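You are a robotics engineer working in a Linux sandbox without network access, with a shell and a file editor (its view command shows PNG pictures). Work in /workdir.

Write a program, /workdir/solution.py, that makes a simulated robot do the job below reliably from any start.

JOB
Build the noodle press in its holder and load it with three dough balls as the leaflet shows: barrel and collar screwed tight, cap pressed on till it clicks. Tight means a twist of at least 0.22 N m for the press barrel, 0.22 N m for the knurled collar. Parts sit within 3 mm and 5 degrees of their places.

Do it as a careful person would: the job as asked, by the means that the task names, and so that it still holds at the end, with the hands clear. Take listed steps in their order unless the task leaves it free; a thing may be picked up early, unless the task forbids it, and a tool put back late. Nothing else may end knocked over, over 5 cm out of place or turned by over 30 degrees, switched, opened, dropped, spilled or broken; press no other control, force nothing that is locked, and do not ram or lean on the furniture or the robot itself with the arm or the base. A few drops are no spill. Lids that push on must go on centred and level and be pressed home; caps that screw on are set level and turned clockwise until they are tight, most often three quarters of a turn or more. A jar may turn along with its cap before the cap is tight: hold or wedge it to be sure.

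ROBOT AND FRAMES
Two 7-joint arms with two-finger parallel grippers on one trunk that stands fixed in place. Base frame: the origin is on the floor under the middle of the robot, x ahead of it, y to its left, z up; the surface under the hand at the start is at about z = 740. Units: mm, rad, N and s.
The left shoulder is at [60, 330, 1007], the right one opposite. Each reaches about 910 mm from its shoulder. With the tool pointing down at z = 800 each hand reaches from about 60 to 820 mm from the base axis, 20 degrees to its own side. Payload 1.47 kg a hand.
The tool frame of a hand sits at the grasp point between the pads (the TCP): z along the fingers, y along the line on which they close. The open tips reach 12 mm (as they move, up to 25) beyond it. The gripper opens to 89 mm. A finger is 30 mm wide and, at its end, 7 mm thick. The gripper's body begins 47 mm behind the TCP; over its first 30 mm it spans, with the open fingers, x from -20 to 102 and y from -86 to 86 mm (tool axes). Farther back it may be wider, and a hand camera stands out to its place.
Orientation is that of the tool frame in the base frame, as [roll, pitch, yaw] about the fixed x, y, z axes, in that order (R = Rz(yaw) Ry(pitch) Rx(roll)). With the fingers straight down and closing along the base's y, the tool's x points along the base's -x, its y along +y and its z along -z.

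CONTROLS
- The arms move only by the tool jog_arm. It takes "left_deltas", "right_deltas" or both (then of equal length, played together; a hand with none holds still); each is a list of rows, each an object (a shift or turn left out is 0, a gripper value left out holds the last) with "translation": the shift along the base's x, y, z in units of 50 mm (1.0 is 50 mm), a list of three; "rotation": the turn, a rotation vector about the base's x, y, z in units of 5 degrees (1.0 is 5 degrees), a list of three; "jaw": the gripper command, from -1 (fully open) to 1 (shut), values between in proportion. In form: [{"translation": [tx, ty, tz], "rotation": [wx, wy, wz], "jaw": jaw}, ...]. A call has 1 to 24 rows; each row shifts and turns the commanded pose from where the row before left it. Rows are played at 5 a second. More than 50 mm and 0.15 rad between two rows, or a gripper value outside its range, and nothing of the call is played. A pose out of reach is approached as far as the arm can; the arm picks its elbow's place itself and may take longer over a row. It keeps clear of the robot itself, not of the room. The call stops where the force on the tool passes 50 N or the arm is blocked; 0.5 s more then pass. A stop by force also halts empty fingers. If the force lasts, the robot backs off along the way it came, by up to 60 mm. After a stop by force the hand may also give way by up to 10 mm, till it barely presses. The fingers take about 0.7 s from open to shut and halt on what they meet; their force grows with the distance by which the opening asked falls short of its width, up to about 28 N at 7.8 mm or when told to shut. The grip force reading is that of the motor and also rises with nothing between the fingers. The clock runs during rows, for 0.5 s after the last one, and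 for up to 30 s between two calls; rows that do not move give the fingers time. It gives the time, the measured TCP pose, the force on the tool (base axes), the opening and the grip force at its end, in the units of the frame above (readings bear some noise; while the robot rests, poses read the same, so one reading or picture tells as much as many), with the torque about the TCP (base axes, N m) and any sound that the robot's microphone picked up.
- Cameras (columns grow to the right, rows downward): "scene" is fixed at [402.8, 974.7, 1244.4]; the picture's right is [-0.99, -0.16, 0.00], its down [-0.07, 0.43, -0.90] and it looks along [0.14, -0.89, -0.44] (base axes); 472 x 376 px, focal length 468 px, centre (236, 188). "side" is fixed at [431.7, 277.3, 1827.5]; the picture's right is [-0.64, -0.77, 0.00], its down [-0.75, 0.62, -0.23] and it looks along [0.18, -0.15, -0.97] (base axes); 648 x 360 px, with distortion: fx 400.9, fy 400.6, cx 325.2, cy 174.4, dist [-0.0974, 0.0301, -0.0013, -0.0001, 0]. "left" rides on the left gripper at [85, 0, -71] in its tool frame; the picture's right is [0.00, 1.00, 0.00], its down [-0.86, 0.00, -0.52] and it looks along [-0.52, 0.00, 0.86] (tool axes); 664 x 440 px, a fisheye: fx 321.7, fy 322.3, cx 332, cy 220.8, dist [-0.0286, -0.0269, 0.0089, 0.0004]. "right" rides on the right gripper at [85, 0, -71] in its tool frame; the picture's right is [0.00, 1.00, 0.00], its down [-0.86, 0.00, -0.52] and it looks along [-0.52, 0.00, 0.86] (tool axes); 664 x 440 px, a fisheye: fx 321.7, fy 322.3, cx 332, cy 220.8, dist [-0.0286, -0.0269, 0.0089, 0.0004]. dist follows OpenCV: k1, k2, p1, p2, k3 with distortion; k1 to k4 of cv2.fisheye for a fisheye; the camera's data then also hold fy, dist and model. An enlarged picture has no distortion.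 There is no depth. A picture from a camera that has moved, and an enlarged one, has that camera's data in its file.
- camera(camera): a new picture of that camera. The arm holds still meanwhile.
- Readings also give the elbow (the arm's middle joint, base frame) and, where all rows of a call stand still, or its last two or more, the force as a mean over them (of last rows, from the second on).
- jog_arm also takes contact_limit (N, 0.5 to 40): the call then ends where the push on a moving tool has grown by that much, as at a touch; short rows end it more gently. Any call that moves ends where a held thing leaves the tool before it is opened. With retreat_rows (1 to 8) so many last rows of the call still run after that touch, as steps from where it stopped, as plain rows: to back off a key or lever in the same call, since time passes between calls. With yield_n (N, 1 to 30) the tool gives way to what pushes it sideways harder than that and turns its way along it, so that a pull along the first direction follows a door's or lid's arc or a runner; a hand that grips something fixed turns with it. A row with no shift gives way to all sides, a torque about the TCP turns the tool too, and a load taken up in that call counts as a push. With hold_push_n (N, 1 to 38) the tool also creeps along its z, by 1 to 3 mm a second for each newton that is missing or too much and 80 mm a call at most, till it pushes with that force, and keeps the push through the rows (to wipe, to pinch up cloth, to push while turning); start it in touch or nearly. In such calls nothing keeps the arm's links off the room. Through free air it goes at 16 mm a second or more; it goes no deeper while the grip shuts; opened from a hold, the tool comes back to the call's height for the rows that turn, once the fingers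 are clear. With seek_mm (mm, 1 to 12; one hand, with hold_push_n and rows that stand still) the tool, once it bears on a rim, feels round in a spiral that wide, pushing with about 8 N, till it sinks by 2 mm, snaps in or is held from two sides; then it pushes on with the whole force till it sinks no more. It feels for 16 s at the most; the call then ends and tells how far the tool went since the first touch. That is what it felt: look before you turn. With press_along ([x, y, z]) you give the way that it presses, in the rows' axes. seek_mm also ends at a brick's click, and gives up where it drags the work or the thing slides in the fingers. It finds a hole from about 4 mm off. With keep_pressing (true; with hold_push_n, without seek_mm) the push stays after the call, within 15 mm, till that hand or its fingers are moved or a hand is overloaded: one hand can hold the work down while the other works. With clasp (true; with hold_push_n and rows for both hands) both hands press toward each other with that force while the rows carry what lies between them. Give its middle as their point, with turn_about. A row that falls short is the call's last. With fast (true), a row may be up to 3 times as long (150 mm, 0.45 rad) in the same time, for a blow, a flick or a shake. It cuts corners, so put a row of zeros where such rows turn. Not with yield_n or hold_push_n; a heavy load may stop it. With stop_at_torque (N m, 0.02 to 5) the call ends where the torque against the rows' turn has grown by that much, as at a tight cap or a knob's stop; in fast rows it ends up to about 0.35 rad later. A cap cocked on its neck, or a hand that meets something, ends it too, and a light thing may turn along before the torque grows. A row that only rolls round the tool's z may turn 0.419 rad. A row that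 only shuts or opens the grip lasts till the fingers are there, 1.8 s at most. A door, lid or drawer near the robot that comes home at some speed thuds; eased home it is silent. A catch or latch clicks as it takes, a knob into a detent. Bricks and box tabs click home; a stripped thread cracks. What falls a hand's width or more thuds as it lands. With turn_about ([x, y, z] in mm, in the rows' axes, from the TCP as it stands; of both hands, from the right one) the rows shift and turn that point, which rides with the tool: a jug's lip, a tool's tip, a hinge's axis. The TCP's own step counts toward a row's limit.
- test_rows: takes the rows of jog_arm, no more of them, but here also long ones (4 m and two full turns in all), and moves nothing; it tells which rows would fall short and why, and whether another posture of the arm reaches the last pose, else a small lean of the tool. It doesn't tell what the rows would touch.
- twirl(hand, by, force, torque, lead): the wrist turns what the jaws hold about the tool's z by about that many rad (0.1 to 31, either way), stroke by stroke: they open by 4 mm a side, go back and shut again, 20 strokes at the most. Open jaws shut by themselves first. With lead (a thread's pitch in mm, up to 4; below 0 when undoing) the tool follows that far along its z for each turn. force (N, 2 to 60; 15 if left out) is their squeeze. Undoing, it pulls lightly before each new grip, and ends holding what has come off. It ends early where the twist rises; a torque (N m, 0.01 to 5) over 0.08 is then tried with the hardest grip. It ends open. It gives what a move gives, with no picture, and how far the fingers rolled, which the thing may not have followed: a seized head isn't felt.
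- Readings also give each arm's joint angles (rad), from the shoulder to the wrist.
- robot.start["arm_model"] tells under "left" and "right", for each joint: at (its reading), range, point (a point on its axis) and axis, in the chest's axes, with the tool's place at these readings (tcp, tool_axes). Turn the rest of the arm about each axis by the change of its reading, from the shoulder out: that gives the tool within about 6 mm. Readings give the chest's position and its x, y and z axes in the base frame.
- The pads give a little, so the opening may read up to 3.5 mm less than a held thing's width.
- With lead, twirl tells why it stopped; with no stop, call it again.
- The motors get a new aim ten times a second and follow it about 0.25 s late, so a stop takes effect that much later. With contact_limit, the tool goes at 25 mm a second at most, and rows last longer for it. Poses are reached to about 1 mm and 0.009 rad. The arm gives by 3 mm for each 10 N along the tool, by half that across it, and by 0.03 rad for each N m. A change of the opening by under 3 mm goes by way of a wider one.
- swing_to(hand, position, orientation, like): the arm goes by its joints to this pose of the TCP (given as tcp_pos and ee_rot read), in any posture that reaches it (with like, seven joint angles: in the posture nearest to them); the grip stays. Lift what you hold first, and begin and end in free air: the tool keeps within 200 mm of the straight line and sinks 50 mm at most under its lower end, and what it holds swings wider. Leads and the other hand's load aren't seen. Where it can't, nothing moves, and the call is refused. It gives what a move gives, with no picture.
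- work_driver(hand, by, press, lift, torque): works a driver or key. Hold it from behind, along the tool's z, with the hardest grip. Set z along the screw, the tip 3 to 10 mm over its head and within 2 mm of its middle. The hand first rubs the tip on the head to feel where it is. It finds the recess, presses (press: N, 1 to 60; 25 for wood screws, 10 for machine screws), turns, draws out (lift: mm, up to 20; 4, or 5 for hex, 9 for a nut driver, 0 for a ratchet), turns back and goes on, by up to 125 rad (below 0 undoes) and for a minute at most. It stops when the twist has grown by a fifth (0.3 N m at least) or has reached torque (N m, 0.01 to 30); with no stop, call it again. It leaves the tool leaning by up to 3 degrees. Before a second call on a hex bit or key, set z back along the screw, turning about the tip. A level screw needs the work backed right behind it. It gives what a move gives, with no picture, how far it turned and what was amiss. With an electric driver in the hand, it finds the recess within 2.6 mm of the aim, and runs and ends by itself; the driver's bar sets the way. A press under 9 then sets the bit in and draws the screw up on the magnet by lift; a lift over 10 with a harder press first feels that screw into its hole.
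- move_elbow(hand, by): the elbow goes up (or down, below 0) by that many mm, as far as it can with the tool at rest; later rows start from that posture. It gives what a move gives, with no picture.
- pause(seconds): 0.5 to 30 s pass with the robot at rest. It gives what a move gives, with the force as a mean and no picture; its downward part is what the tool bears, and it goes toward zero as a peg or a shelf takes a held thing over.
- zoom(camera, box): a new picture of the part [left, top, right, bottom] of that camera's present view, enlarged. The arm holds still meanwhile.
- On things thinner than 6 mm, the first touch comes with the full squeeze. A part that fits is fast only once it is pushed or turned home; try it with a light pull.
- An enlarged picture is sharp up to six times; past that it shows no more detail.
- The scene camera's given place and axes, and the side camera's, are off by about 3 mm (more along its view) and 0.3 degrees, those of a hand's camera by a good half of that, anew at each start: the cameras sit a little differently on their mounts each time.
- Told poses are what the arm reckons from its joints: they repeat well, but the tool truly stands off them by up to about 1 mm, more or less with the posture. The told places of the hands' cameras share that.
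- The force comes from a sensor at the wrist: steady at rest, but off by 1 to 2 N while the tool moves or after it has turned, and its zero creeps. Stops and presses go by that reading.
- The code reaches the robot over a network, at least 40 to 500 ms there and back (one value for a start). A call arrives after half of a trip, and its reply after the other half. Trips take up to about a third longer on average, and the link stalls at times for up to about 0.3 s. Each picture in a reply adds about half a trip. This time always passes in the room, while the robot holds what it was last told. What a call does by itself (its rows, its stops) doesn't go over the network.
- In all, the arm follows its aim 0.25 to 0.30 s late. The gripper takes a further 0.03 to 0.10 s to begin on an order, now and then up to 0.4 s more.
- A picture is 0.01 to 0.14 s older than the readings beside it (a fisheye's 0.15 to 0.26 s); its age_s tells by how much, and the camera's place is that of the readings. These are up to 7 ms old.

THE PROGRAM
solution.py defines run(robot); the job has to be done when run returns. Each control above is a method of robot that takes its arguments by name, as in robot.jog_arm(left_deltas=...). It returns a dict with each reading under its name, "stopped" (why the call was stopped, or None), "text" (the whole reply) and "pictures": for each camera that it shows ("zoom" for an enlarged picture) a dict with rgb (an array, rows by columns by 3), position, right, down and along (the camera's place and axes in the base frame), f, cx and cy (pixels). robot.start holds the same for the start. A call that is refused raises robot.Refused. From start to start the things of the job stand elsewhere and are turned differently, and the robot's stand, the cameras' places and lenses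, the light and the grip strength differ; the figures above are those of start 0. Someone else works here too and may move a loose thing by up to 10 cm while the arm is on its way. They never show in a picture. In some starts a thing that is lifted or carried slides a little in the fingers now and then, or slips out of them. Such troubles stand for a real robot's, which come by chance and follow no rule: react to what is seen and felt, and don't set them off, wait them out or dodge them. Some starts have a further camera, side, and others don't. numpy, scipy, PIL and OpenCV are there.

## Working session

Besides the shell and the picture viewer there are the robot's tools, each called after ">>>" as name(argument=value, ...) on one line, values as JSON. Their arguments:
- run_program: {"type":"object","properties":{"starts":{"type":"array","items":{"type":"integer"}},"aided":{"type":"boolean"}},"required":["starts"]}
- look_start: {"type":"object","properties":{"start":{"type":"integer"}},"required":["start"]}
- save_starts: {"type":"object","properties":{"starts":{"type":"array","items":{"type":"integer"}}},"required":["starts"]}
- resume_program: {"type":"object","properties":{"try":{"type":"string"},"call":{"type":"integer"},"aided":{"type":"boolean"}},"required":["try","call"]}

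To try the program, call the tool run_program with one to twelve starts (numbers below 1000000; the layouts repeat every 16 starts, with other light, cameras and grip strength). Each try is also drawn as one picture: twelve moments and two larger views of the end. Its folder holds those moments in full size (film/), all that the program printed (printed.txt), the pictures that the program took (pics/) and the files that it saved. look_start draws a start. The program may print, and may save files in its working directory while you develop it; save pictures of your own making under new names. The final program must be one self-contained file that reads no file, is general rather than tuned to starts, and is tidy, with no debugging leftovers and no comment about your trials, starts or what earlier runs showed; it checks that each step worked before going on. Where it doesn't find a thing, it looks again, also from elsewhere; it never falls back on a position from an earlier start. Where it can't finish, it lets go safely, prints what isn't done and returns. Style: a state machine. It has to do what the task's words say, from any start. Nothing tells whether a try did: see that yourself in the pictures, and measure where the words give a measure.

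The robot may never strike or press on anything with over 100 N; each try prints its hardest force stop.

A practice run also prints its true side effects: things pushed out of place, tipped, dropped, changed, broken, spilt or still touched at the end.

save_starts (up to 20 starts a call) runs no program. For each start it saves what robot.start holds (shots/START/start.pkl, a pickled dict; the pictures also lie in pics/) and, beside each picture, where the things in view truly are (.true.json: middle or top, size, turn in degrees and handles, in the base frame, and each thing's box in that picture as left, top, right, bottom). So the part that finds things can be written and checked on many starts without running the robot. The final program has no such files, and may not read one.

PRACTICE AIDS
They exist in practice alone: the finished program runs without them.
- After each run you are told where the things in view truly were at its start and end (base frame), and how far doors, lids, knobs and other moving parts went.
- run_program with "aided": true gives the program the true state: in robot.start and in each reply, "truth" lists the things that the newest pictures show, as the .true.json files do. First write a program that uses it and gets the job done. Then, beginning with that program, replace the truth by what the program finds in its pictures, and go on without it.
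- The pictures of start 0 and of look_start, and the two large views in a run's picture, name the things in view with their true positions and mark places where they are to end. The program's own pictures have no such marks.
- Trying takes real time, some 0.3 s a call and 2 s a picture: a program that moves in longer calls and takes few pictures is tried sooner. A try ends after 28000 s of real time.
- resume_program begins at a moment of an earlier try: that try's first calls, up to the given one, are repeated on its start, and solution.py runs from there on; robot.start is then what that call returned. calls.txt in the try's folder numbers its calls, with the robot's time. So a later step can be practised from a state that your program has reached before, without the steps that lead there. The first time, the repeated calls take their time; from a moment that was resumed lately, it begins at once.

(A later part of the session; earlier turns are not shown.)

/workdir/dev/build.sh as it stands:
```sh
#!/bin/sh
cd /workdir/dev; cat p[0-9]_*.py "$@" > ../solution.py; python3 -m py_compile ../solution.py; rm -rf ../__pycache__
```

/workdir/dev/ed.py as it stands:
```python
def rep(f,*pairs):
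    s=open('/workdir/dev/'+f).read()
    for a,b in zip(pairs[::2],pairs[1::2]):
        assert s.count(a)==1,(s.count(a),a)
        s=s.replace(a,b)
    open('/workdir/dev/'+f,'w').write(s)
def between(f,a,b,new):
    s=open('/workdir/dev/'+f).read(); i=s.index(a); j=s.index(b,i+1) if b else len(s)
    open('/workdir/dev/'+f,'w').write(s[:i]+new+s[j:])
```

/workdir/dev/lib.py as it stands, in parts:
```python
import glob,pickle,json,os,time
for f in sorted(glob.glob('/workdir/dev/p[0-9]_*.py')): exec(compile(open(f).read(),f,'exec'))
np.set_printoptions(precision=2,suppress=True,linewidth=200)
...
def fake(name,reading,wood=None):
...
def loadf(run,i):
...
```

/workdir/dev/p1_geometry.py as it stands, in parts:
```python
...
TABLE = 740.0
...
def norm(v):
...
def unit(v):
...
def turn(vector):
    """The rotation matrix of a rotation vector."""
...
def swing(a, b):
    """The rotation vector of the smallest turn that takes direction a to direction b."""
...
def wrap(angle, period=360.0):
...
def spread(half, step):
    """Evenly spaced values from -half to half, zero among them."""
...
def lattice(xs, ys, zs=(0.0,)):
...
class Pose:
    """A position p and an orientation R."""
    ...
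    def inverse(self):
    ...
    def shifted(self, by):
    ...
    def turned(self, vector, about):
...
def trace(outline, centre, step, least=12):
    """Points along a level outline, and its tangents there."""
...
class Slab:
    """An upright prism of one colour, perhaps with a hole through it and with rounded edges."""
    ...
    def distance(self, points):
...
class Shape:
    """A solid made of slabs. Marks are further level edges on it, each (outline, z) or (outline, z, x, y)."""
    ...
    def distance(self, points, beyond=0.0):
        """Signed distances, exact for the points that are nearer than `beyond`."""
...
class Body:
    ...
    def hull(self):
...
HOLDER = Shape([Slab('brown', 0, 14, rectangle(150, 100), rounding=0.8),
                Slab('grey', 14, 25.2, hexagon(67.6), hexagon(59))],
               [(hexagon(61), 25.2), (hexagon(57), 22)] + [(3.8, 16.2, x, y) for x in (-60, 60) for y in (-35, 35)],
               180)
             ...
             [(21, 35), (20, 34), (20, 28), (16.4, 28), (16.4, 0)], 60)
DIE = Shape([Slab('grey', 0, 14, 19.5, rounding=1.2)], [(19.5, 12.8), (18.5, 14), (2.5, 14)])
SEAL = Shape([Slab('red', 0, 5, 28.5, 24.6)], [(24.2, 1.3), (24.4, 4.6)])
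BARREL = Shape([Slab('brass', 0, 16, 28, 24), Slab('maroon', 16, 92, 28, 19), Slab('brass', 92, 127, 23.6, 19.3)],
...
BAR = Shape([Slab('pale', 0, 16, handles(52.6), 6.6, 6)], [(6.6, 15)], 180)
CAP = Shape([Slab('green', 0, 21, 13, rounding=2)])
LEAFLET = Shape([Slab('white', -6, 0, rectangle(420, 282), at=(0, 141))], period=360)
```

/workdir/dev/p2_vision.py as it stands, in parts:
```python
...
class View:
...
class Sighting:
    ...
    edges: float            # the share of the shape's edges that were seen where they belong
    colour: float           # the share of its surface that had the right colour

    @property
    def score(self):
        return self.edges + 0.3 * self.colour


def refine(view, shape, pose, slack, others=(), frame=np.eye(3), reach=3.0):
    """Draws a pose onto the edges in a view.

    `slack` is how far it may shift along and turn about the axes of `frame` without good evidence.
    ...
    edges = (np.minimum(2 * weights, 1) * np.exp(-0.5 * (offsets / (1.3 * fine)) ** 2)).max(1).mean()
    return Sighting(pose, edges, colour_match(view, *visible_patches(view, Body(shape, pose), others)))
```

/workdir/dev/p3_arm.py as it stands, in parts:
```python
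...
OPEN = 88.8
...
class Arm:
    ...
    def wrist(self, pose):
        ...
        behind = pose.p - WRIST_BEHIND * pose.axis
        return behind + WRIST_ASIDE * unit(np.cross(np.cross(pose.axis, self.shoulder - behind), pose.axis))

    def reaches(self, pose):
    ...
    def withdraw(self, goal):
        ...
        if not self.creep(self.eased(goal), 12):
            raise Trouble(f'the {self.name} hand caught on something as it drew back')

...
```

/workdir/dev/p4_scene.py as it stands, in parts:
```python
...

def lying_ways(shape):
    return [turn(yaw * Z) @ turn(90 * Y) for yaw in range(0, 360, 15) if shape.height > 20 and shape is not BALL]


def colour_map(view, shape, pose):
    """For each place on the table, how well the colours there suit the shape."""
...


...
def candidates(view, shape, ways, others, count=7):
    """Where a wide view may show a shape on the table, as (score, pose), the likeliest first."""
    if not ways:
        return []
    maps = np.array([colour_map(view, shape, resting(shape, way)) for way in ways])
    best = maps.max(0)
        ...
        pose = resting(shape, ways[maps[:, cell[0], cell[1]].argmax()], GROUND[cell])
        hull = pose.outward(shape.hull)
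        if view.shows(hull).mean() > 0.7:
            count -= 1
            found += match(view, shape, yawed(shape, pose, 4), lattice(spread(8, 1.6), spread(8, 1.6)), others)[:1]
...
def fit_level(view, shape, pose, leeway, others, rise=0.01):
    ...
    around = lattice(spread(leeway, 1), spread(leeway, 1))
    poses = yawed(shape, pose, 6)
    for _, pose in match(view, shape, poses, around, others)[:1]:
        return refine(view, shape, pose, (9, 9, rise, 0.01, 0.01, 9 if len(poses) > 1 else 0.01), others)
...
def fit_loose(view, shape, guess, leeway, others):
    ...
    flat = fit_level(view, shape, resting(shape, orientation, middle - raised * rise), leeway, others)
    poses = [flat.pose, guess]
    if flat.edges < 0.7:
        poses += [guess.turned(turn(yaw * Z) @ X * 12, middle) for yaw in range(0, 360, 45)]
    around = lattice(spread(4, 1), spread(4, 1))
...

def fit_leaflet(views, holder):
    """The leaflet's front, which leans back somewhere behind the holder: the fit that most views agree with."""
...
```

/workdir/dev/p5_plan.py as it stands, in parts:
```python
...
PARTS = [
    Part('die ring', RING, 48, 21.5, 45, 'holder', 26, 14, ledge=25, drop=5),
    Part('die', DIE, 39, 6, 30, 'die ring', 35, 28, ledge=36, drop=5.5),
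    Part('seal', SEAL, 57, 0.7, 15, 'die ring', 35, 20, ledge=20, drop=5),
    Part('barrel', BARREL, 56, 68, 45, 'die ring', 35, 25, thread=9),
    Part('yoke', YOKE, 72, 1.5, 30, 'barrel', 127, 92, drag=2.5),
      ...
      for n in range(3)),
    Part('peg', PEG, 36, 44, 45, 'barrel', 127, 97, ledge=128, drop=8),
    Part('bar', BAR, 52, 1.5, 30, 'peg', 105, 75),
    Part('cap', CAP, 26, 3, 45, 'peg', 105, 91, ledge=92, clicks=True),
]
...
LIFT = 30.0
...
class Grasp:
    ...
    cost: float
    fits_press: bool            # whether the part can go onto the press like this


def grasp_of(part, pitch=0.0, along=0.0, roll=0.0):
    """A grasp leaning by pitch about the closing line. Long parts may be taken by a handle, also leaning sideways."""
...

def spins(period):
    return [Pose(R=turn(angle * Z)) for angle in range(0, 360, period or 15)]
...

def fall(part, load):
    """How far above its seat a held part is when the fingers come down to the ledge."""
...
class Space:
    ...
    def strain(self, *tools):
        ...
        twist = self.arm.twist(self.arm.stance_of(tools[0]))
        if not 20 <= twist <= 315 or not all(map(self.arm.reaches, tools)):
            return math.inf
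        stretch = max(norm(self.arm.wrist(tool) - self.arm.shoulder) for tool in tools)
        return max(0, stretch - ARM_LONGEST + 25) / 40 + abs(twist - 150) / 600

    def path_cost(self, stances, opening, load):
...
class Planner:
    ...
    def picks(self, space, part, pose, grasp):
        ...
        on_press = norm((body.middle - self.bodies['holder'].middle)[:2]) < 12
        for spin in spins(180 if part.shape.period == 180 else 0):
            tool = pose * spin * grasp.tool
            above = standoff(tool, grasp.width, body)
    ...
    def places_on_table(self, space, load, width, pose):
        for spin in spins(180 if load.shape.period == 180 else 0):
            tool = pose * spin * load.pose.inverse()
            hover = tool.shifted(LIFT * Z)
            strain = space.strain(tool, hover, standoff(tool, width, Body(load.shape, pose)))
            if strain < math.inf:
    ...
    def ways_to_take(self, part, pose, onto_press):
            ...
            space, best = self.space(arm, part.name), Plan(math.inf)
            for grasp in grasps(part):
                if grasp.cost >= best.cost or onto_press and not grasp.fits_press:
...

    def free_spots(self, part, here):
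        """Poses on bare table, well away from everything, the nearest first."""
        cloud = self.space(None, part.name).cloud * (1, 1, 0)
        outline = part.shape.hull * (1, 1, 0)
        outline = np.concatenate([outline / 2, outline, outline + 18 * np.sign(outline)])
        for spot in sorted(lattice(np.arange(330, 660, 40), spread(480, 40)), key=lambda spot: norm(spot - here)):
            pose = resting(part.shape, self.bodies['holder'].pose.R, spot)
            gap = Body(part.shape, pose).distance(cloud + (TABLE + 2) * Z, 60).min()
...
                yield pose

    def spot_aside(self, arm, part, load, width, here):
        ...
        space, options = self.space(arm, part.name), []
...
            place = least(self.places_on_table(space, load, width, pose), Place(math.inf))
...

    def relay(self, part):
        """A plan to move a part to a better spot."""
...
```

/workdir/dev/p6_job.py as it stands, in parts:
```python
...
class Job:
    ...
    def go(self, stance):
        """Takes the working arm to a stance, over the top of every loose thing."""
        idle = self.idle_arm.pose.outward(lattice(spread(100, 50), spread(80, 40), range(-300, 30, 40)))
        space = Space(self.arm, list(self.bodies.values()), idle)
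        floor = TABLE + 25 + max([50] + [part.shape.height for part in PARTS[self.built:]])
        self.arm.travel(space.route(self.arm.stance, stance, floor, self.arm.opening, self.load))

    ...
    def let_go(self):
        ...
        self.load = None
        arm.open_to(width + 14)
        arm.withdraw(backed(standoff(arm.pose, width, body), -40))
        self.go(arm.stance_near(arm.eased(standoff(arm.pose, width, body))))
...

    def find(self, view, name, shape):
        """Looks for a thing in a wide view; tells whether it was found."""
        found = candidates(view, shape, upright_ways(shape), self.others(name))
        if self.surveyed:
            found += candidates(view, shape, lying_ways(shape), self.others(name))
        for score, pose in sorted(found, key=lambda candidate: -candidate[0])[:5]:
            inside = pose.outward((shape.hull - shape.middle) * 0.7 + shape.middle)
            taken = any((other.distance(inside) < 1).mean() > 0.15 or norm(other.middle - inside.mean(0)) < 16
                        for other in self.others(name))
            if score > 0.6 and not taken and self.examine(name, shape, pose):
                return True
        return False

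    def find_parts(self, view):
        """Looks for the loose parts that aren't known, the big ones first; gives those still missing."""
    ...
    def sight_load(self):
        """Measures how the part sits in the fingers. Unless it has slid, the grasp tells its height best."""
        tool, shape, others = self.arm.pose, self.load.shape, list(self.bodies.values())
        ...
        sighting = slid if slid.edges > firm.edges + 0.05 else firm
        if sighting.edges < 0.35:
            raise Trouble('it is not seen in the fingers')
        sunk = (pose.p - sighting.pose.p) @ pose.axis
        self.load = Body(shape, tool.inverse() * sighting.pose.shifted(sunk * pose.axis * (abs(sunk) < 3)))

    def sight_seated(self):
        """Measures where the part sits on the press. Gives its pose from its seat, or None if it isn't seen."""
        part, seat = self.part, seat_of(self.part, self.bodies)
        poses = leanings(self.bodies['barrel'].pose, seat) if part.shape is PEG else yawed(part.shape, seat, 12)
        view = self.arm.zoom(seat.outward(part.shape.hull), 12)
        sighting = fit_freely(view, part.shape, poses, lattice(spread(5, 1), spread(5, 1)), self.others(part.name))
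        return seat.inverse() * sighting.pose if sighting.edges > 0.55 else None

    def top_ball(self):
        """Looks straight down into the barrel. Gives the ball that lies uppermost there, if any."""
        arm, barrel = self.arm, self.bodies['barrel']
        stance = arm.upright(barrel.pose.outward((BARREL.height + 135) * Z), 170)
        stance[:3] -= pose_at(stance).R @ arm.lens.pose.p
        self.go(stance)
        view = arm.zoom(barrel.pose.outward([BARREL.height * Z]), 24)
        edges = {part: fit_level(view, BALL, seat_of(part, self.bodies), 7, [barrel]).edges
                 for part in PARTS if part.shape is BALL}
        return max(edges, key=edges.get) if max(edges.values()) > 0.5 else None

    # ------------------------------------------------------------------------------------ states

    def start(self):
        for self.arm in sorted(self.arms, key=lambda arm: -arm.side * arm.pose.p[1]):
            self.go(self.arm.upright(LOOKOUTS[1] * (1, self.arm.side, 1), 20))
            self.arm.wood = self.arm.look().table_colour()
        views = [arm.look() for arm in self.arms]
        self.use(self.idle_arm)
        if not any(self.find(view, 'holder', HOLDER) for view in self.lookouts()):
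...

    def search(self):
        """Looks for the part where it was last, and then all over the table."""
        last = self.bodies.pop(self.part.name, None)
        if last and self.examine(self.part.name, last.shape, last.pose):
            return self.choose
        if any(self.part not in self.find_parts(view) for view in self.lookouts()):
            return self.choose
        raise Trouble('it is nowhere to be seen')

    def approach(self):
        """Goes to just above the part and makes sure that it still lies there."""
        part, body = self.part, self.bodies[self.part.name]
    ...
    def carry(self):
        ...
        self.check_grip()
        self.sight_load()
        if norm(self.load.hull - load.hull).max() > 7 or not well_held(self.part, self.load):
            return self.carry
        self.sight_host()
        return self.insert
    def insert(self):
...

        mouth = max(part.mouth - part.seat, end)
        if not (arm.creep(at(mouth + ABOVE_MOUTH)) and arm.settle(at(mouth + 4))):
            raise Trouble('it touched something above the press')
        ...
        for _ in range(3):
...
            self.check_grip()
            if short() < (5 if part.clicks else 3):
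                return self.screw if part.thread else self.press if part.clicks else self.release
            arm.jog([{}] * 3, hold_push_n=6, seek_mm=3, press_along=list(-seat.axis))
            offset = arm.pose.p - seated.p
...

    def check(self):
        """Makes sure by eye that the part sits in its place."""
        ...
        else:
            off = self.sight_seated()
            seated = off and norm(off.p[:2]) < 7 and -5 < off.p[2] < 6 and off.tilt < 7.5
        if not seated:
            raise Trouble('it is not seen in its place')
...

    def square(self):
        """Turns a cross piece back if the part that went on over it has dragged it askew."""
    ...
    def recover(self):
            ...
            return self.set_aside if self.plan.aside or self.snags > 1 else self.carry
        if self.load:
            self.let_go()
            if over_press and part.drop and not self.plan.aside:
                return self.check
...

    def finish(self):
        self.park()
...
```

View /workdir/pics/m1.png

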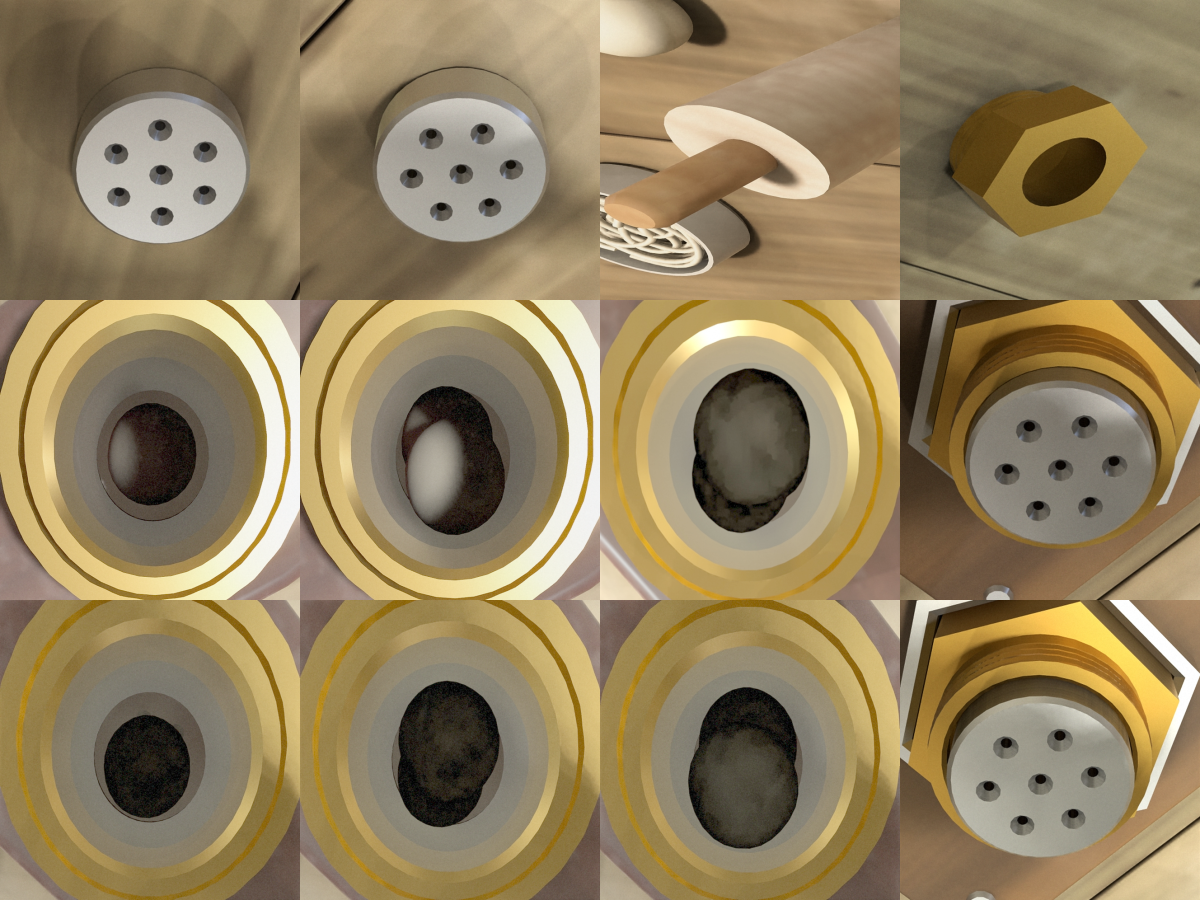

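```bash
cd /workdir/dev && cat > /tmp/e.py <<'E'
import sys; sys.path.insert(0,'/workdir/dev')
from ed import *
rep('p1_geometry.py',
"[(19.5, 12.8), (18.5, 14), (2.5, 14)])","""
            [(19.5, 12.8), (18.5, 14), (2.5, 14)] + [(2.5, 14, x, y) for x, y, _ in trace(11, 0, 99, 6)[0]], 60)""",
"rounding=1.2)], \n","rounding=1.2)],\n",
"CAP = Shape([Slab('green', 0, 21, 13, rounding=2)])","CAP = Shape([Slab('green', 0, 21, 13, rounding=2)], [(6.6, 0)])",
"\nLEAFLET = ","\nONE_WAY_UP = (RING, BARREL, PEG, CAP)\nLEAFLET = ")
rep('p2_vision.py',
'''had the right colour
''','''had the right colour
    count: int = 0          # of the edge points looked for
''',
'''        return self.edges + 0.3 * self.colour
''','''        return self.edges + 0.3 * self.colour

    @property
    def evidence(self):
        return self.count * (self.edges - 0.5)
''',
'''Body(shape, pose), others)))
''','''Body(shape, pose), others)), len(uv))
''')
rep('p3_arm.py',
'''        return behind + WRIST_ASIDE * unit(np.cross(np.cross(pose.axis, self.shoulder - behind), pose.axis))
''','''        inward = (self.shoulder - behind) * (1, 1, 0)
        return behind + WRIST_ASIDE * unit(np.cross(np.cross(pose.axis, inward), pose.axis))
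''',
'''hand caught on something as it drew back')''','''arm stopped as it drew back: {self.reading["stopped"]}')''')
between('p4_scene.py','def lying_ways','def colour_map','''def fallen_ways(shape):
    """The ways to lie on its side, and the ways to stand on its head."""
    lying = [turn(yaw * Z) @ turn(90 * Y) for yaw in range(0, 360, 10)]
    return [lying, [way @ DOWN for way in upright_ways(shape)]] if shape in ONE_WAY_UP else []


def upended(shape):
    return Pose(shape.height * Z, DOWN)


def clashes(shape, pose, others):
    """Whether a shape would be where something else is."""
    inside = pose.outward((shape.hull - shape.middle) * 0.8 + shape.middle)
    return any((other.distance(inside) < 0).mean() > 0.15 for other in others)


''')
rep('p4_scene.py','''    if not ways:
        return []
''','',
'''        hull = pose.outward(shape.hull)
        if view.shows(hull).mean() > 0.7:
''','''        hull = pose.outward(shape.hull)
        if view.shows(hull).mean() > 0.7 and view.unhidden(hull[::5] + 15 * Z, others).mean() > 0.5:
''',
'''    poses = yawed(shape, pose, 6)
''','''    poses = yawed(shape, pose, 6 if shape.radius > 25 else 30)
''',
'''    poses = [flat.pose, guess]
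    if flat.edges < 0.7:
''','''    if shape is CAP:
        flat = max(flat, fit_level(view, shape, flat.pose * upended(shape), 2, others), key=lambda fit: fit.evidence)
    poses = [flat.pose, *yawed(shape, guess, 30 * (shape is DIE))]
    if clashes(shape, flat.pose, others):
        flat.edges = 0
    if flat.edges < 0.7:
''')
rep('p5_plan.py','''    fits_press: bool            # whether the part can go onto the press like this
''','''    fits_press: bool            # whether the part can go onto the press like this
    period: int                 # the turn about the part's axis after which the grasp is the same; 0 for any turn
''')
between('p5_plan.py','def grasp_of','def spins','''def grasp_of(part, pitch=0.0, along=0.0, roll=0.0, beyond=8.0):
    """A grasp leaning by pitch about the closing line, with the middle of the finger tips beyond the part's axis.

    Long parts may be taken along a handle, also leaning sideways by roll.
    """
    width = 31 if along else part.width
    height = part.tips + np.abs(np.sin(np.radians([pitch, roll]))) @ (15 - beyond, width / 2 + 6)
    orientation = turn(roll * X) @ DOWN @ turn(pitch * Y)
    tips = np.array([beyond * np.sign(-pitch), 0, tip(width)])
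    cost = (abs(pitch) / 22) ** 1.5 + abs(roll) / 4 + abs(along) / 60 + (8 - beyond) / 20
    return Grasp(Pose(along * X + height * Z - orientation @ tips, orientation), width, cost,
                 not along and not (pitch and part.thread), 180 * (part.shape.period == 180))


@lru_cache(maxsize=None)
def grasps(part, upside_down=False):
    """The cheapest first. A part that stands on its head is taken so that it can be laid on its side."""
    if upside_down:
        flats = part.shape is RING
        foot = replace(part, width=56, tips=14) if flats else part
        return [replace(grasp, tool=upended(part.shape) * Pose(R=turn(90 * Z)) * grasp.tool, fits_press=False,
                        period=60 * flats) for grasp in grasps(foot) if grasp.tool.tilt < 151]
    pitches = spread(part.steepest, 15)
    found = [grasp_of(part, pitch) for pitch in pitches]
    if part.shape.period == 180:
        found += [grasp_of(part, *way) for way in itertools.product(pitches, (-92, 92), spread(18, 6))]
    if part.shape in (PEG, CAP):
        found += [grasp_of(part, pitch, beyond=-2) for pitch in (-30, 30)]
    return sorted(found, key=lambda grasp: grasp.cost)


def way_down(load):
    """How a held part is put on the table: upright, or on its side if it hangs head down."""
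    hanging = DOWN @ load.pose.R
    axis = hanging[:, 2]
    return turn(swing(axis, Z if axis[2] > 0 else axis * (1, 1, 0))) @ hanging


''')
rep('p5_plan.py',
"RING, 48, 21.5, 45,","RING, 48, 21.5, 60,","BARREL, 56, 68, 45,","BARREL, 56, 68, 60,","PEG, 36, 44, 45,","PEG, 36, 44, 60,","CAP, 26, 3, 45,","CAP, 26, 3, 60,",
'''        for spin in spins(180 if part.shape.period == 180 else 0):
''','''        for spin in spins(grasp.period):
''',
'''            for grasp in grasps(part):''','''            for grasp in grasps(part, pose.tilt > 135):''',
'''        if not 20 <= twist <= 315 or not all(map(self.arm.reaches, tools)):
            return math.inf
        stretch = max(norm(self.arm.wrist(tool) - self.arm.shoulder) for tool in tools)
        return max(0, stretch - ARM_LONGEST + 25) / 40 + abs(twist - 150) / 600
''','''        steep = max(0, 150 - tools[0].tilt)
        if steep > 36 or not 20 + steep <= twist <= 315 - steep or not all(map(self.arm.reaches, tools)):
            return math.inf
        stretch = max(norm(self.arm.wrist(tool) - self.arm.shoulder) for tool in tools)
        outward = max(0, tools[0].axis[:2] @ unit((tools[0].p - self.arm.shoulder)[:2]) - 0.5)
        return max(0, stretch - ARM_LONGEST + 25) / 40 + abs(twist - 150) / 600 + 5 * outward
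''',
'''        for spin in spins(180 if load.shape.period == 180 else 0):
            tool = pose * spin * load.pose.inverse()
''','''        for yaw in range(0, 360, 180 if load.shape.period == 180 else 15):
            tool = pose.turned(yaw * Z, pose.outward(load.shape.middle)) * load.pose.inverse()
            if lowest(tool, width) < TABLE - 14 or tool.outward(hand_corners(round(width))[4:])[..., 2].min() < TABLE + 8:
                return
''',
'''standoff(tool, width, Body(load.shape, pose)))''','''standoff(tool, width, Body(load.shape, tool * load.pose)))''',
'''    def free_spots(self, part, here):''','''    def free_spots(self, part, orientation, here):''',
'''        outline = part.shape.hull * (1, 1, 0)
''','''        outline = resting(part.shape, orientation).outward(part.shape.hull) * (1, 1, 0)
''',
'''            pose = resting(part.shape, self.bodies['holder'].pose.R, spot)
            gap = Body(part.shape, pose).distance(cloud + (TABLE + 2) * Z, 60).min()
            if gap > 50 and self.clutter(pose.outward(outline)) < 0.01:
''','''            pose = resting(part.shape, orientation, spot)
            gap = Body(part.shape, pose).distance(cloud + (TABLE + 5) * Z, 60).min()
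            if gap > 50 and self.clutter(spot + outline) < 0.01:
''')
between('p5_plan.py','        for pose in self.free_spots(part, here):','    def relay','''        orientation = self.bodies['holder'].pose.R if part.shape.period == 180 else way_down(load)
        for pose in self.free_spots(part, orientation, here):
            place = least(self.places_on_table(space, load, width, pose), Place(math.inf))
            if place.cost < 3:
                onward = self.at_turn_of(part).ways_to_take(part, place.tool * load.pose, pose.tilt < 45)
                place.cost = place.cost / 2 + least(onward, None).cost
                options.append(place)
                if least(options, None).cost < 0.5 + 0.1 * len(options):
                    break
        return least(options, Place(math.inf))

''')
rep('p5_plan.py','''def fall(part, load):''','''def in_place(part, pose, bodies):
    """Whether a part that is seen in that pose sits in its seat, as far as a camera can tell."""
    off = seat_of(part, bodies).inverse() * pose
    return norm(off.p[:2]) < 7 and -5 < off.p[2] < 6 and off.tilt < (7.5 if part.shape in (PEG, BAR, CAP) else 4.5)


def fall(part, load):''')

rep('p6_job.py',
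'''        """Takes the working arm to a stance, over the top of every loose thing."""
''','''        """Takes the working arm to a stance. A load is kept low, but above any part that hasn't been found."""
''',
'''        floor = TABLE + 25 + max([50] + [part.shape.height for part in PARTS[self.built:]])
''','''        tops = [part.shape.height for part in PARTS[self.built:]
                if not self.load or part.name not in (*self.bodies, self.part.name)]
        floor = TABLE + 25 + max(10 if self.load and self.load.shape.radius < 99 else 50, *tops, 0)
''',
'''        arm.open_to(width + 14)
        arm.withdraw(''','''        arm.open_to(width + 14 if body.pose.tilt < 45 else OPEN)
        arm.withdraw(''')
between('p6_job.py','    def find(self','    def find_parts','''    def find(self, view, name, shape):
        """Looks for a thing in a wide view; tells whether it was found."""
        others = self.others(name)
        found = [candidate for ways in [upright_ways(shape)] + fallen_ways(shape) * self.surveyed
                 for candidate in candidates(view, shape, ways, others)]
        for score, pose in sorted(found, key=lambda candidate: -candidate[0])[:5]:
            body, loose = Body(shape, pose), [other for other in others if other.shape is not HOLDER]
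            taken = clashes(shape, pose, loose) or any(norm(other.middle - body.middle) < 16 for other in others)
            near = any(norm(body.middle - arm.shoulder) < 880 for arm in self.arms)
            if score > 0.6 and near and not taken and self.examine(name, shape, pose):
                return True
        return False

''')
between('p6_job.py','    def sight_seated','    # -----','''    def sight_seated(self):
        """Measures where the part sits on the press; None if it isn't seen there."""
        part, seat = self.part, seat_of(self.part, self.bodies)
        poses = yawed(part.shape, seat, 30 if part.shape is DIE else 12)
        if part.shape is PEG:
            poses = leanings(self.bodies['barrel'].pose, seat)
        view = self.arm.zoom(seat.outward(part.shape.hull), 12)
        sighting = fit_freely(view, part.shape, poses, lattice(spread(5, 1), spread(5, 1)), self.others(part.name))
        return sighting.pose if sighting.edges > 0.55 else None

    def sight_ball(self):
        """The same for a ball, by looking straight down into the barrel."""
        arm, barrel = self.arm, self.bodies['barrel']
        stance = arm.upright(barrel.pose.outward((BARREL.height + 135) * Z), 170)
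        stance[:3] -= pose_at(stance).R @ arm.lens.pose.p
        self.go(stance)
        view = arm.zoom(barrel.pose.outward([BARREL.height * Z]), 30)
        bodies = {**self.bodies, 'barrel': Body(BARREL, fit_level(view, BARREL, barrel.pose, 4, []).pose)}
        seat, around = seat_of(self.part, bodies), lattice(spread(6, 0.5), spread(6, 0.5))
        against_wall = self.part.seat > BALL.height
        around = around[(norm(around) < 5.8) & (norm(around) >= 3.5 * against_wall)]
        for _, pose in match(view, BALL, [seat], around, [bodies['barrel']]):
            if refine(view, BALL, pose, (0.1, 0.1, 1, 0.01, 0.01, 0.01), reach=1.5).edges > 0.52:
                return seat
        return None

''')
rep('p6_job.py','''        self.load = Body(shape, tool.inverse() * sighting.pose.shifted(sunk * pose.axis * (abs(sunk) < 3)))
''','''        before = self.load.hull
        self.load = Body(shape, tool.inverse() * sighting.pose.shifted(sunk * pose.axis * (abs(sunk) < 3)))
        return norm(self.load.hull - before).max() < 7 and well_held(self.part, self.load)
''',
'''"""Measures how the part sits in the fingers. Unless it has slid, the grasp tells its height best."""''',
'''"""Measures how the part sits in the fingers; tells whether it still sits much as it did."""''',
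'''        self.sight_load()
        if norm(self.load.hull - load.hull).max() > 7 or not well_held(self.part, self.load):
            return self.carry
''','''        if not self.sight_load():
            return self.carry
''',
'''            arm.creep(at(end if end > part.thread + 1 else end - 3), 4, 1.5)
            self.check_grip()
            if short() < (5 if part.clicks else 3):
                return self.screw if part.thread else self.press if part.clicks else self.release
''','''            arm.creep(at(end if falls else end - 4), 4, 1.5)
            self.check_grip()
            if short() < (1.5 if falls else np.clip((mouth - end) / 2, 3, 6)):
                return self.screw if part.thread else self.press if part.clicks else self.release
            if not self.sight_load():
                raise Trouble('it has slid in the fingers')
''',
'''        mouth = max(part.mouth - part.seat, end)
''','''        mouth, falls = max(part.mouth - part.seat, end), end > part.thread + 1
''',
'''        if last and self.examine(self.part.name, last.shape, last.pose):
            return self.choose
''','''        if last and self.examine(self.part.name, last.shape, last.pose):
            return self.choose
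''')
between('p6_job.py','    def search','    def approach','''    def search(self):
        """Looks for the part where it was last, then all over the table, and then in its place on the press."""
        part, last = self.part, self.bodies.pop(self.part.name, None)
        due = part is PARTS[self.built]
        if last and self.examine(part.name, part.shape, last.pose):
            return self.accept if due and in_place(part, self.bodies[part.name].pose, self.bodies) else self.choose
        if any(part not in self.find_parts(view) for view in self.lookouts()):
            return self.choose
        return self.inspect if due else self.choose

''')
between('p6_job.py','    def check(self)','    def square','''    def inspect(self):
        """Goes to where the part's seat can be seen."""
        arm, body = self.arm, Body(self.part.shape, seat_of(self.part, self.bodies))
        arm.open_to(OPEN)
        self.go(arm.stance_of(arm.eased(standoff(pose_at(arm.upright(body.middle, 130)), OPEN, body))))
        return self.check

    def check(self):
        """Makes sure by eye that the part sits in its place."""
        pose = self.sight_ball() if self.part.shape is BALL else self.sight_seated()
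        if not pose or not in_place(self.part, pose, self.bodies):
            raise Trouble('it is not seen in its place')
        return self.accept

    def accept(self):
        part = self.part
        self.bodies[part.name] = Body(part.shape, seat_of(part, self.bodies))
        self.built += 1
        return self.square if part.shape in (COLLAR, CAP) else self.choose

''')
rep('p6_job.py','''            off = self.sight_seated()
            skew = wrap(off.yaw, 180) if off else 0
''','''            pose = self.sight_seated()
            skew = wrap(pose.yaw - self.bodies['holder'].pose.yaw, 180) if pose else 0
''')
between('p6_job.py','''        if self.load:
            self.let_go()
''','    def finish','''        lost, self.load = self.load, None
        if self.plan and lowest(arm.pose, arm.opening) < TABLE + (260 if over_press else 110):
            arm.open_to(max(arm.opening + 4, self.plan.pick.opening))
            arm.withdraw(backed(arm.pose, 60))
        if lost and over_press and part.drop and not self.plan.aside:
            return self.inspect
        return self.choose if PARTS.index(part) < self.built else self.search

''')
E
python3 /tmp/e.py && ./build.sh dbg.py && cat > t14.py <<'E'
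from lib import *
import re
ims=[]
for run in ['021_start6','021_start4','021_start0','019_start9']:
    for l in open(f'/workdir/runs/{run}/out.txt').readlines()[:140]:
        m=re.match(r' +#(\d+) (fit_loose|fit_freely) DIE .* e ([\d.]+) c',l)
        if m and float(m[3])>.5:
            f=loadf(run,int(m[1])); a=list(f.a)
            if m[2]=='fit_freely':
                if len(a[0])>1: continue
                a[0]=yawed(DIE,a[0][0],30)
            s=globals()[f.name](f.view,DIE,*a); print(run,m[1],m[2],m[3],'->',round(s.edges,2),'tilt %.1f'%s.pose.tilt,Body(DIE,s.pose).middle-f.ts[0]['centre'] if f.ts else '',f.ts[0]['tilt'] if f.ts else '')
for run,ids in [('021_start0',(76,83,90)),('021_start4',(82,89,96))]:
    for i in ids:
        f=loadf(run,i); b=f.a[2][0]; s=fit_level(f.view,BARREL,b.pose,4,[]); o=[]
        for n in range(3):
            seat=s.pose.shifted((17+26*n)*Z); around=lattice(spread(6, 0.5), spread(6, 0.5)); around = around[(norm(around) < 5.8) & (norm(around) >= 3.5 * (n>0))]
            p=match(f.view,BALL,[seat],around,[b])[0][1]; o.append(refine(f.view, BALL, p, (0.1, 0.1, 1, 0.01, 0.01, 0.01), reach=1.5).edges)
        print(run,i,round(s.edges,2),s.pose.p,np.array(o))
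E
python3 t14.py
```

```text
021_start6 17 fit_loose 0.88 -> 0.87 tilt 0.0 [ 294.   -610.83    0.  ] 0
021_start6 33 fit_loose 0.59 -> 0.5 tilt 0.0 [ 344.33 -774.18   -0.  ] 0
021_start6 34 fit_loose 0.56 -> 0.5 tilt 0.0 [ 344.3 -774.2   -0. ] 0
021_start6 35 fit_loose 0.52 -> 0.45 tilt 0.0 [ 342.21 -769.8     0.  ] 0
021_start6 36 fit_loose 0.51 -> 0.44 tilt 0.0 [ 346.05 -948.43   -0.  ] 0
021_start6 37 fit_loose 0.51 -> 0.44 tilt 0.0 [ 343.99 -859.76    0.  ] 0
021_start6 40 fit_loose 0.52 -> 0.38 tilt 0.0 [ 345.35 -770.37   -0.  ] 0
021_start6 42 fit_loose 0.94 -> 0.95 tilt 0.0 [ 0.66  0.05 -0.  ] 0
021_start6 43 fit_loose 0.95 -> 0.96 tilt 0.0 [1.   0.58 0.  ] 0
021_start6 45 fit_loose 0.95 -> 0.94 tilt 0.0 [ 0.59  0.36 -0.  ] 0
021_start6 46 fit_loose 0.95 -> 0.96 tilt 0.0 [0.77 0.27 0.  ] 0
021_start6 48 fit_loose 0.94 -> 0.94 tilt 0.0 [ 0.43 -0.23 -0.  ] 180
021_start6 49 fit_loose 0.94 -> 0.93 tilt 0.0 [0.26 0.39 0.  ] 180
021_start6 53 fit_freely 0.77 -> 0.92 tilt 0.7 [ 1.4  -1.38  1.79] 180
021_start6 54 fit_loose 0.84 -> 0.95 tilt 0.5 [ 1.34 -0.82  1.9 ] 180
021_start6 55 fit_loose 0.71 -> 0.97 tilt 0.7 [ 0.95 -0.83  0.67] 180
021_start6 56 fit_loose 0.76 -> 0.45 tilt 8.7 [ -3.21   4.89 -19.91] 180
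021_start6 63 fit_loose 0.56 -> 0.41 tilt 0.0 [ 151.31 -521.27  -42.  ] 180
021_start6 74 fit_loose 0.63 -> 0.39 tilt 0.0 [ 144.34 -522.62  -42.  ] 180
021_start6 75 fit_loose 0.69 -> 0.62 tilt 16.3 [ 153.15 -517.97  -22.82] 180
021_start4 15 fit_loose 0.92 -> 0.9 tilt 0.0 [0.61 0.27 0.  ] 0
021_start4 34 fit_loose 0.93 -> 0.94 tilt 0.0 [ 0.08 -0.89  0.  ] 0
021_start4 38 fit_freely 0.96 -> 0.96 tilt 10.3 [ 0.4  -1.1   1.71] 10
021_start4 39 fit_loose 0.96 -> 0.96 tilt 10.5 [ 0.54 -1.13  2.15] 10
021_start4 40 fit_loose 0.96 -> 0.96 tilt 10.6 [ 0.25 -1.01  2.5 ] 10
021_start4 44 fit_freely 0.89 -> 0.9 tilt 0.1 [ 0.28 -0.67  1.1 ] 0
021_start0 14 fit_loose 0.92 -> 0.87 tilt 0.0 [ 0.58  0.07 -0.  ] 0
021_start0 28 fit_loose 0.88 -> 0.85 tilt 0.0 [0.4  0.63 0.  ] 0
021_start0 32 fit_freely 0.87 -> 0.84 tilt 0.7 [-0.13 -0.24  2.44] 0
019_start9 18 fit_loose 0.90 -> 0.84 tilt 0.0 [-1.2   3.66  0.  ] 0
019_start9 36 fit_loose 0.93 -> 0.94 tilt 0.0 [0.37 0.92 0.  ] 0
019_start9 40 fit_freely 0.90 -> 0.88 tilt 0.2 [ 1.4  -0.55  1.54] 0
021_start0 76 0.85 [645.14 120.19 779.01] [0.88 0.35 0.29]
021_start0 83 0.8 [645.54 120.06 779.01] [0.55 0.78 0.44]
021_start0 90 0.69 [644.79 120.57 779.01] [0.4  0.47 0.74]
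021_start4 82 0.59 [645.58  70.26 779.01] [0.89 0.4  0.36]
021_start4 89 0.78 [644.8   70.54 779.01] [0.45 0.67 0.26]
021_start4 96 0.78 [644.42  70.35 779.01] [0.22 0.49 0.55]
```

```bash
cd /workdir/dev && cat > /tmp/e.py <<'E'
import sys; sys.path.insert(0,'/workdir/dev')
from ed import *
between('p6_job.py',"        bodies = {**self.bodies, 'barrel'",'    # -----','''        barrel = Body(BARREL, fit_level(view, BARREL, barrel.pose, 4, []).pose)
        heights = [part.seat for part in PARTS[:self.built + 1] if part.shape is BALL]
        below, this = [0.7, *(ball_outline(view, barrel, height) for height in heights)][-2:]
        return seat_of(self.part, self.bodies) if this > max(0.4, below - 0.15) else None

''')
rep('p4_scene.py','''def fit_leaflet(''','''def ball_outline(view, barrel, height):
    """The share of its outline that a ball shows at a height in the barrel. All but the lowest lie against the wall."""
    around = lattice(spread(6, 0.5), spread(6, 0.5))
    around = around[(norm(around) < 5.8) & (norm(around) >= 3.5 * (height > BALL.height))]
    for _, pose in match(view, BALL, [barrel.pose.shifted(height * Z)], around, [barrel]):
        return refine(view, BALL, pose, (0.1, 0.1, 1, 0.01, 0.01, 0.01), reach=1.5).edges
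    return 0.0


def fit_leaflet(''')
E
python3 /tmp/e.py; cat > t15.py <<'E'
from lib import *
s=pickle.load(open('/workdir/runs/021_start5/s74.pkl','rb'))
bodies={k:Body(globals()[n],Pose(p,R)) for k,(n,p,R) in s['bodies'].items()}
bare=np.unpackbits(s['bare'])[:320*561].reshape(320,561).astype(np.float32)
cv2.imwrite('/tmp/bare.png',bare[::-1,::-1]*255)
arms=[fake('left',None),fake('right',None)]
for pi,R in [(0,DOWN),(0,turn(90*Y)),(3,turn(90*Y)),(3,turn(-90*Y)),(3,turn(90*Z)@turn(90*Y)),(3,turn(-90*Z)@turn(90*Y)),(9,turn(90*Y)),(9,turn(-90*Y)),(9,turn(90*Z)@turn(90*Y)),(11,DOWN),(11,turn(90*Y)),(11,turn(-90*Y))]:
    part=PARTS[pi]; pl=Planner(arms,dict(bodies),bare,0,[]).at_turn_of(part); pose=resting(part.shape,R,(458,369))
    print(part.name,pose.axis)
    for k in range(4):
        pl.bodies[part.name]=Body(part.shape,pose); t=time.time(); p=pl.plan(part)
        if p.cost==math.inf: print('   none'); break
        load=Body(part.shape,p.pick.tool.inverse()*pose)
        place=pl.spot_aside(p.arm,part,load,p.grasp.width,pose.p) if p.aside else least(pl.places_on_press(pl.space(p.arm,part.name),part,load,p.grasp.width),None)
        pose=place.tool*load.pose
        print('  ',p.arm.name,'%.1f'%p.cost,p.aside,'pitch %.0f'%(180-p.grasp.tool.tilt),p.pick.tool.axis,'tw %.0f'%p.arm.twist(p.arm.stance_of(p.pick.tool)),'->',place.tool.axis,'tw %.0f'%p.arm.twist(p.arm.stance_of(place.tool)),pose.p.round(),'%.1fs'%(time.time()-t),well_held(part,load))
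        if not p.aside: break
E
python3 t15.py
```

```text
die ring [ 0.  0. -1.]
   left 6.0 True pitch 150 [-0.43  0.25 -0.87] tw 153 -> [ 0.43 -0.75 -0.5 ] tw 69 [361. 375. 772.] 3.0s False
   right 3.4 False pitch 45 [-0.35  0.61 -0.71] tw 291 -> [-0.35  0.61 -0.71] tw 73 [595. -30. 754.] 0.5s True
die ring [1. 0. 0.]
   left 5.6 True pitch 45 [-0.71 -0.18 -0.68] tw 166 -> [ 0.5  -0.5  -0.71] tw 103 [450. 360. 740.] 0.5s True
   left 0.2 False pitch 0 [-0.  0. -1.] tw 146 -> [-0.  0. -1.] tw 64 [595. -30. 754.] 0.1s True
barrel [1. 0. 0.]
   left 6.0 True pitch 45 [-0.71  0.18 -0.68] tw 187 -> [ 0.35 -0.61 -0.71] tw 84 [410. 360. 740.] 0.3s False
   left 0.2 False pitch 0 [-0.  0. -1.] tw 160 -> [-0.  0. -1.] tw 139 [595. -30. 779.] 0.1s True
barrel [-1.  0.  0.]
   right 6.1 True pitch 45 [ 0.71  0.18 -0.68] tw 80 -> [ 0.    0.71 -0.71] tw 137 [530. 360. 740.] 0.3s False
   left 0.3 False pitch 0 [-0. -0. -1.] tw 161 -> [-0.  0. -1.] tw 139 [595. -30. 779.] 0.1s True
barrel [0. 1. 0.]
   left 4.5 True pitch 30 [-0.   -0.87 -0.5 ] tw 55 -> [-0.35  0.35 -0.87] tw 146 [490. 320. 740.] 0.3s False
   left 0.3 False pitch 0 [ 0. -0. -1.] tw 136 -> [-0.  0. -1.] tw 139 [595. -30. 779.] 0.1s True
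barrel [ 0. -1.  0.]
   right 5.8 True pitch 30 [-0.    0.87 -0.5 ] tw 139 -> [ 0.35  0.35 -0.87] tw 23 [410. 400. 740.] 0.3s False
   left 0.2 False pitch 0 [-0. -0. -1.] tw 154 -> [-0.  0. -1.] tw 139 [595. -30. 779.] 0.1s True
peg [1. 0. 0.]
   left 4.6 False pitch 60 [-0.5  -0.22 -0.84] tw 166 -> [-0.   -0.87 -0.5 ] tw 103 [595. -30. 876.] 0.3s True
peg [-1.  0.  0.]
   right 2.7 False pitch 30 [ 0.87  0.13 -0.48] tw 265 -> [ 0.25 -0.43 -0.87] tw 102 [595. -30. 876.] 0.1s True
peg [0. 1. 0.]
   left 2.3 False pitch 30 [-0.13 -0.87 -0.48] tw 67 -> [ 0.35  0.35 -0.87] tw 91 [595. -30. 876.] 0.1s True
cap [ 0.  0. -1.]
   none
cap [1. 0. 0.]
   left 5.4 False pitch 60 [-0.5  -0.   -0.87] tw 176 -> [-0.   -0.87 -0.5 ] tw 103 [595. -30. 967.] 0.7s True
cap [-1.  0.  0.]
   none[ WARN:0@0.198] global loadsave.cpp:1063 imwrite_ Unsupported depth image for selected encoder is fallbacked to CV_8U.
```

View /tmp/bare.png

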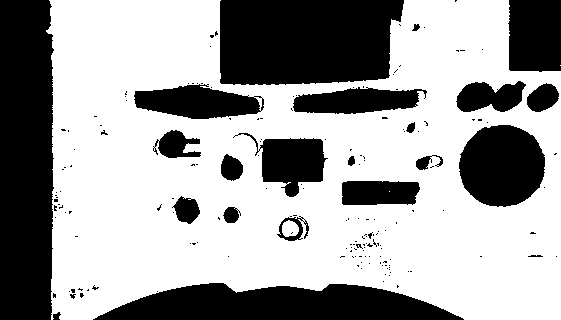

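```bash
cd /workdir/dev && cat > t16.py <<'E'
exec(open('t15.py').read().split('for pi,R')[0])
part=PARTS[11]; pl=Planner(arms,dict(bodies),bare,0,[]).at_turn_of(part)
for R in (DOWN,turn(-90*Y)):
  pose=resting(CAP,R,(458,369))
  for arm in arms:
    for g in grasps(part,pose.tilt>135):
        p=least(pl.picks(pl.space(arm,'cap'),part,pose,g),Pick(math.inf))
        if p.cost<99:
            load=Body(CAP,p.tool.inverse()*pose); t=resting(CAP,way_down(load))*load.pose.inverse()
            print(arm.name,'%.0f'%(180-g.tool.tilt),'%.1f %.1f'%(g.cost,p.cost),p.tool.axis,'low %.1f'%(lowest(t,26)-740),'%.1f'%(t.outward(hand_corners(26)[4:])[...,2].min()-740))
E
python3 t16.py 2>&1 | grep -v WARN
```

```text
left 150 1.6 0.0 [-0.43  0.25 -0.87] low -6.9 0.1
left 150 1.6 0.1 [ 0.35 -0.35 -0.87] low -46.6 -46.6
left 150 2.1 0.0 [-0.43  0.25 -0.87] low 1.7 8.7
left 150 2.1 0.1 [ 0.35 -0.35 -0.87] low -37.9 -37.9
left 135 2.9 0.1 [ 0.5  -0.5  -0.71] low -9.5 -9.5
left 120 4.5 0.1 [ 0.43 -0.75 -0.5 ] low 1.5 13.6
right 150 1.6 0.5 [ 0.43  0.25 -0.87] low -6.9 0.1
right 150 1.6 0.1 [ 0.13  0.48 -0.87] low -46.6 -46.6
right 150 2.1 0.3 [ 0.43  0.25 -0.87] low 1.7 8.7
right 150 2.1 0.1 [ 0.13  0.48 -0.87] low -37.9 -37.9
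right 135 2.9 0.2 [-0.18  0.68 -0.71] low -9.5 -9.5
right 120 4.5 0.6 [ 0.84  0.22 -0.5 ] low 1.1 13.2
```

```bash
cd /workdir/dev && cat > /tmp/e.py <<'E'
import sys; sys.path.insert(0,'/workdir/dev')
from ed import *
between('p5_plan.py','@lru_cache(maxsize=None)\ndef grasps','def spins','''def way_down(load):
    """How a held part is put on the table: upright if its head points toward the hand, else on its side."""
    hanging = DOWN @ load.R
    axis = hanging[:, 2]
    return turn(swing(axis, Z if axis[2] > 0.1 else axis * (1, 1, 0))) @ hanging


@lru_cache(maxsize=None)
def grasps(part, upside_down):
    """The grasps in which a part can also be put down again, the cheapest first."""
    by_flats = upside_down and part.shape is RING
    end = replace(part, width=56, tips=14) if by_flats else part
    pitches = spread(part.steepest, 15)
    found = [grasp_of(end, pitch) for pitch in pitches]
    if part.shape.period == 180:
        found += [grasp_of(end, *way) for way in itertools.product(pitches, (-92, 92), spread(18, 6))]
    if part.shape in (PEG, CAP):
        found += [grasp_of(end, pitch, beyond=-2) for pitch in (-30, 30)]
    if upside_down:
        flip = upended(part.shape) * Pose(R=turn(90 * Z))
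        found = [replace(grasp, tool=flip * grasp.tool, fits_press=False, period=60 * by_flats)
                 for grasp in found if grasp.tool.tilt < 151]
    elif part.shape in ONE_WAY_UP:
        found += [replace(grasp, tool=backed(grasp.tool, -7), fits_press=False)
                  for grasp in (grasp_of(end, -90), grasp_of(end, 90))]
    found = [grasp for grasp in found
             if lowest(resting(part.shape, way_down(grasp.tool.inverse())) * grasp.tool, grasp.width) > TABLE]
    return sorted(found, key=lambda grasp: grasp.cost)


''')
rep('p5_plan.py','else way_down(load)','else way_down(load.pose)',
'''            place = least(self.places_on_table(space, load, width, pose), Place(math.inf))
            if place.cost < 3:
''','''            places = [place for place in self.places_on_table(space, load, width, pose) if place.cost < 3]
            for place in places[::3] if pose.tilt > 45 else sorted(places, key=lambda place: place.cost)[:1]:
''',
'''                if least(options, None).cost < 0.5 + 0.1 * len(options):
                    break
''','''            if least(options, Place(math.inf)).cost < 0.5 + 0.1 * len(options):
                break
''',
'''            if lowest(tool, width) < TABLE - 14 or tool.outward(hand_corners(round(width))[4:])[..., 2].min() < TABLE + 8:
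                return
''','',
)
E
python3 /tmp/e.py; python3 t15.py 2>&1 | grep -v WARN | sed -n '1,4p;/^cap/,$p'
```

```text
die ring [ 0.  0. -1.]
   left 6.0 True pitch 150 [-0.43  0.25 -0.87] tw 153 -> [ 0.22  0.84 -0.5 ] tw 283 [485. 343. 772.] 2.5s False
   left 4.0 False pitch 30 [-0.35 -0.8  -0.48] tw 58 -> [-0.13 -0.48 -0.87] tw 277 [595. -30. 754.] 0.4s True
die ring [1. 0. 0.]
cap [ 0.  0. -1.]
   left 7.6 True pitch 150 [-0.43  0.25 -0.87] tw 153 -> [ 0.22 -0.84 -0.5 ] tw 59 [407. 410. 753.] 4.0s False
   right 3.0 False pitch 30 [-0.22  0.84 -0.5 ] tw 126 -> [ 0.25 -0.43 -0.87] tw 102 [595. -30. 967.] 0.6s True
cap [1. 0. 0.]
   left 5.4 False pitch 60 [-0.5  -0.   -0.87] tw 176 -> [-0.   -0.87 -0.5 ] tw 103 [595. -30. 967.] 0.6s True
cap [-1.  0.  0.]
   left 13.0 True pitch 90 [ 0.   -0.26 -0.97] tw 165 -> [ 0.  0. -1.] tw 124 [457. 393. 753.] 3.3s False
   left 2.5 False pitch 30 [ 0.61 -0.61 -0.5 ] tw 88 -> [ 0.5  -0.   -0.87] tw 42 [595. -30. 967.] 0.1s True
```

```bash
cd /workdir/dev && cat > /tmp/e.py <<'E'
import sys; sys.path.insert(0,'/workdir/dev')
from ed import *
rep('p5_plan.py','''not along and not (pitch and part.thread), 180''','''not along and abs(pitch) <= (0 if part.thread else 30), 180''',
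'''            hover = tool.shifted(LIFT * Z)
''','''            tool = tool.shifted(max(0, TABLE - lowest(tool, width)) * Z)
            hover = tool.shifted(LIFT * Z)
''')
rep('p6_job.py','''        if sighting.edges < 0.35:
            raise Trouble('it is not seen in the fingers')
''','',
'''        before = self.load.hull
        self.load = Body(shape, tool.inverse() * sighting.pose.shifted(sunk * pose.axis * (abs(sunk) < 3)))
        return norm(self.load.hull - before).max() < 7 and well_held(self.part, self.load)
''','''        before = self.load.hull
        if sighting.edges > 0.5:
            self.load = Body(shape, tool.inverse() * sighting.pose.shifted(sunk * pose.axis * (abs(sunk) < 3)))
        return norm(self.load.hull - before).max() < 7
''',
'''        if not self.sight_load():
            return self.carry
''','''        if not self.sight_load() or not well_held(self.part, self.load):
            return self.carry
''',
'''        self.check_grip()
        if arm.creep(place.tool''','''        self.check_grip()
        if self.part.shape in ONE_WAY_UP and not self.sight_load():
            return self.set_aside
        if arm.creep(place.tool''')
E
python3 /tmp/e.py; ./build.sh dbg.py
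```

```text
(no output)
```

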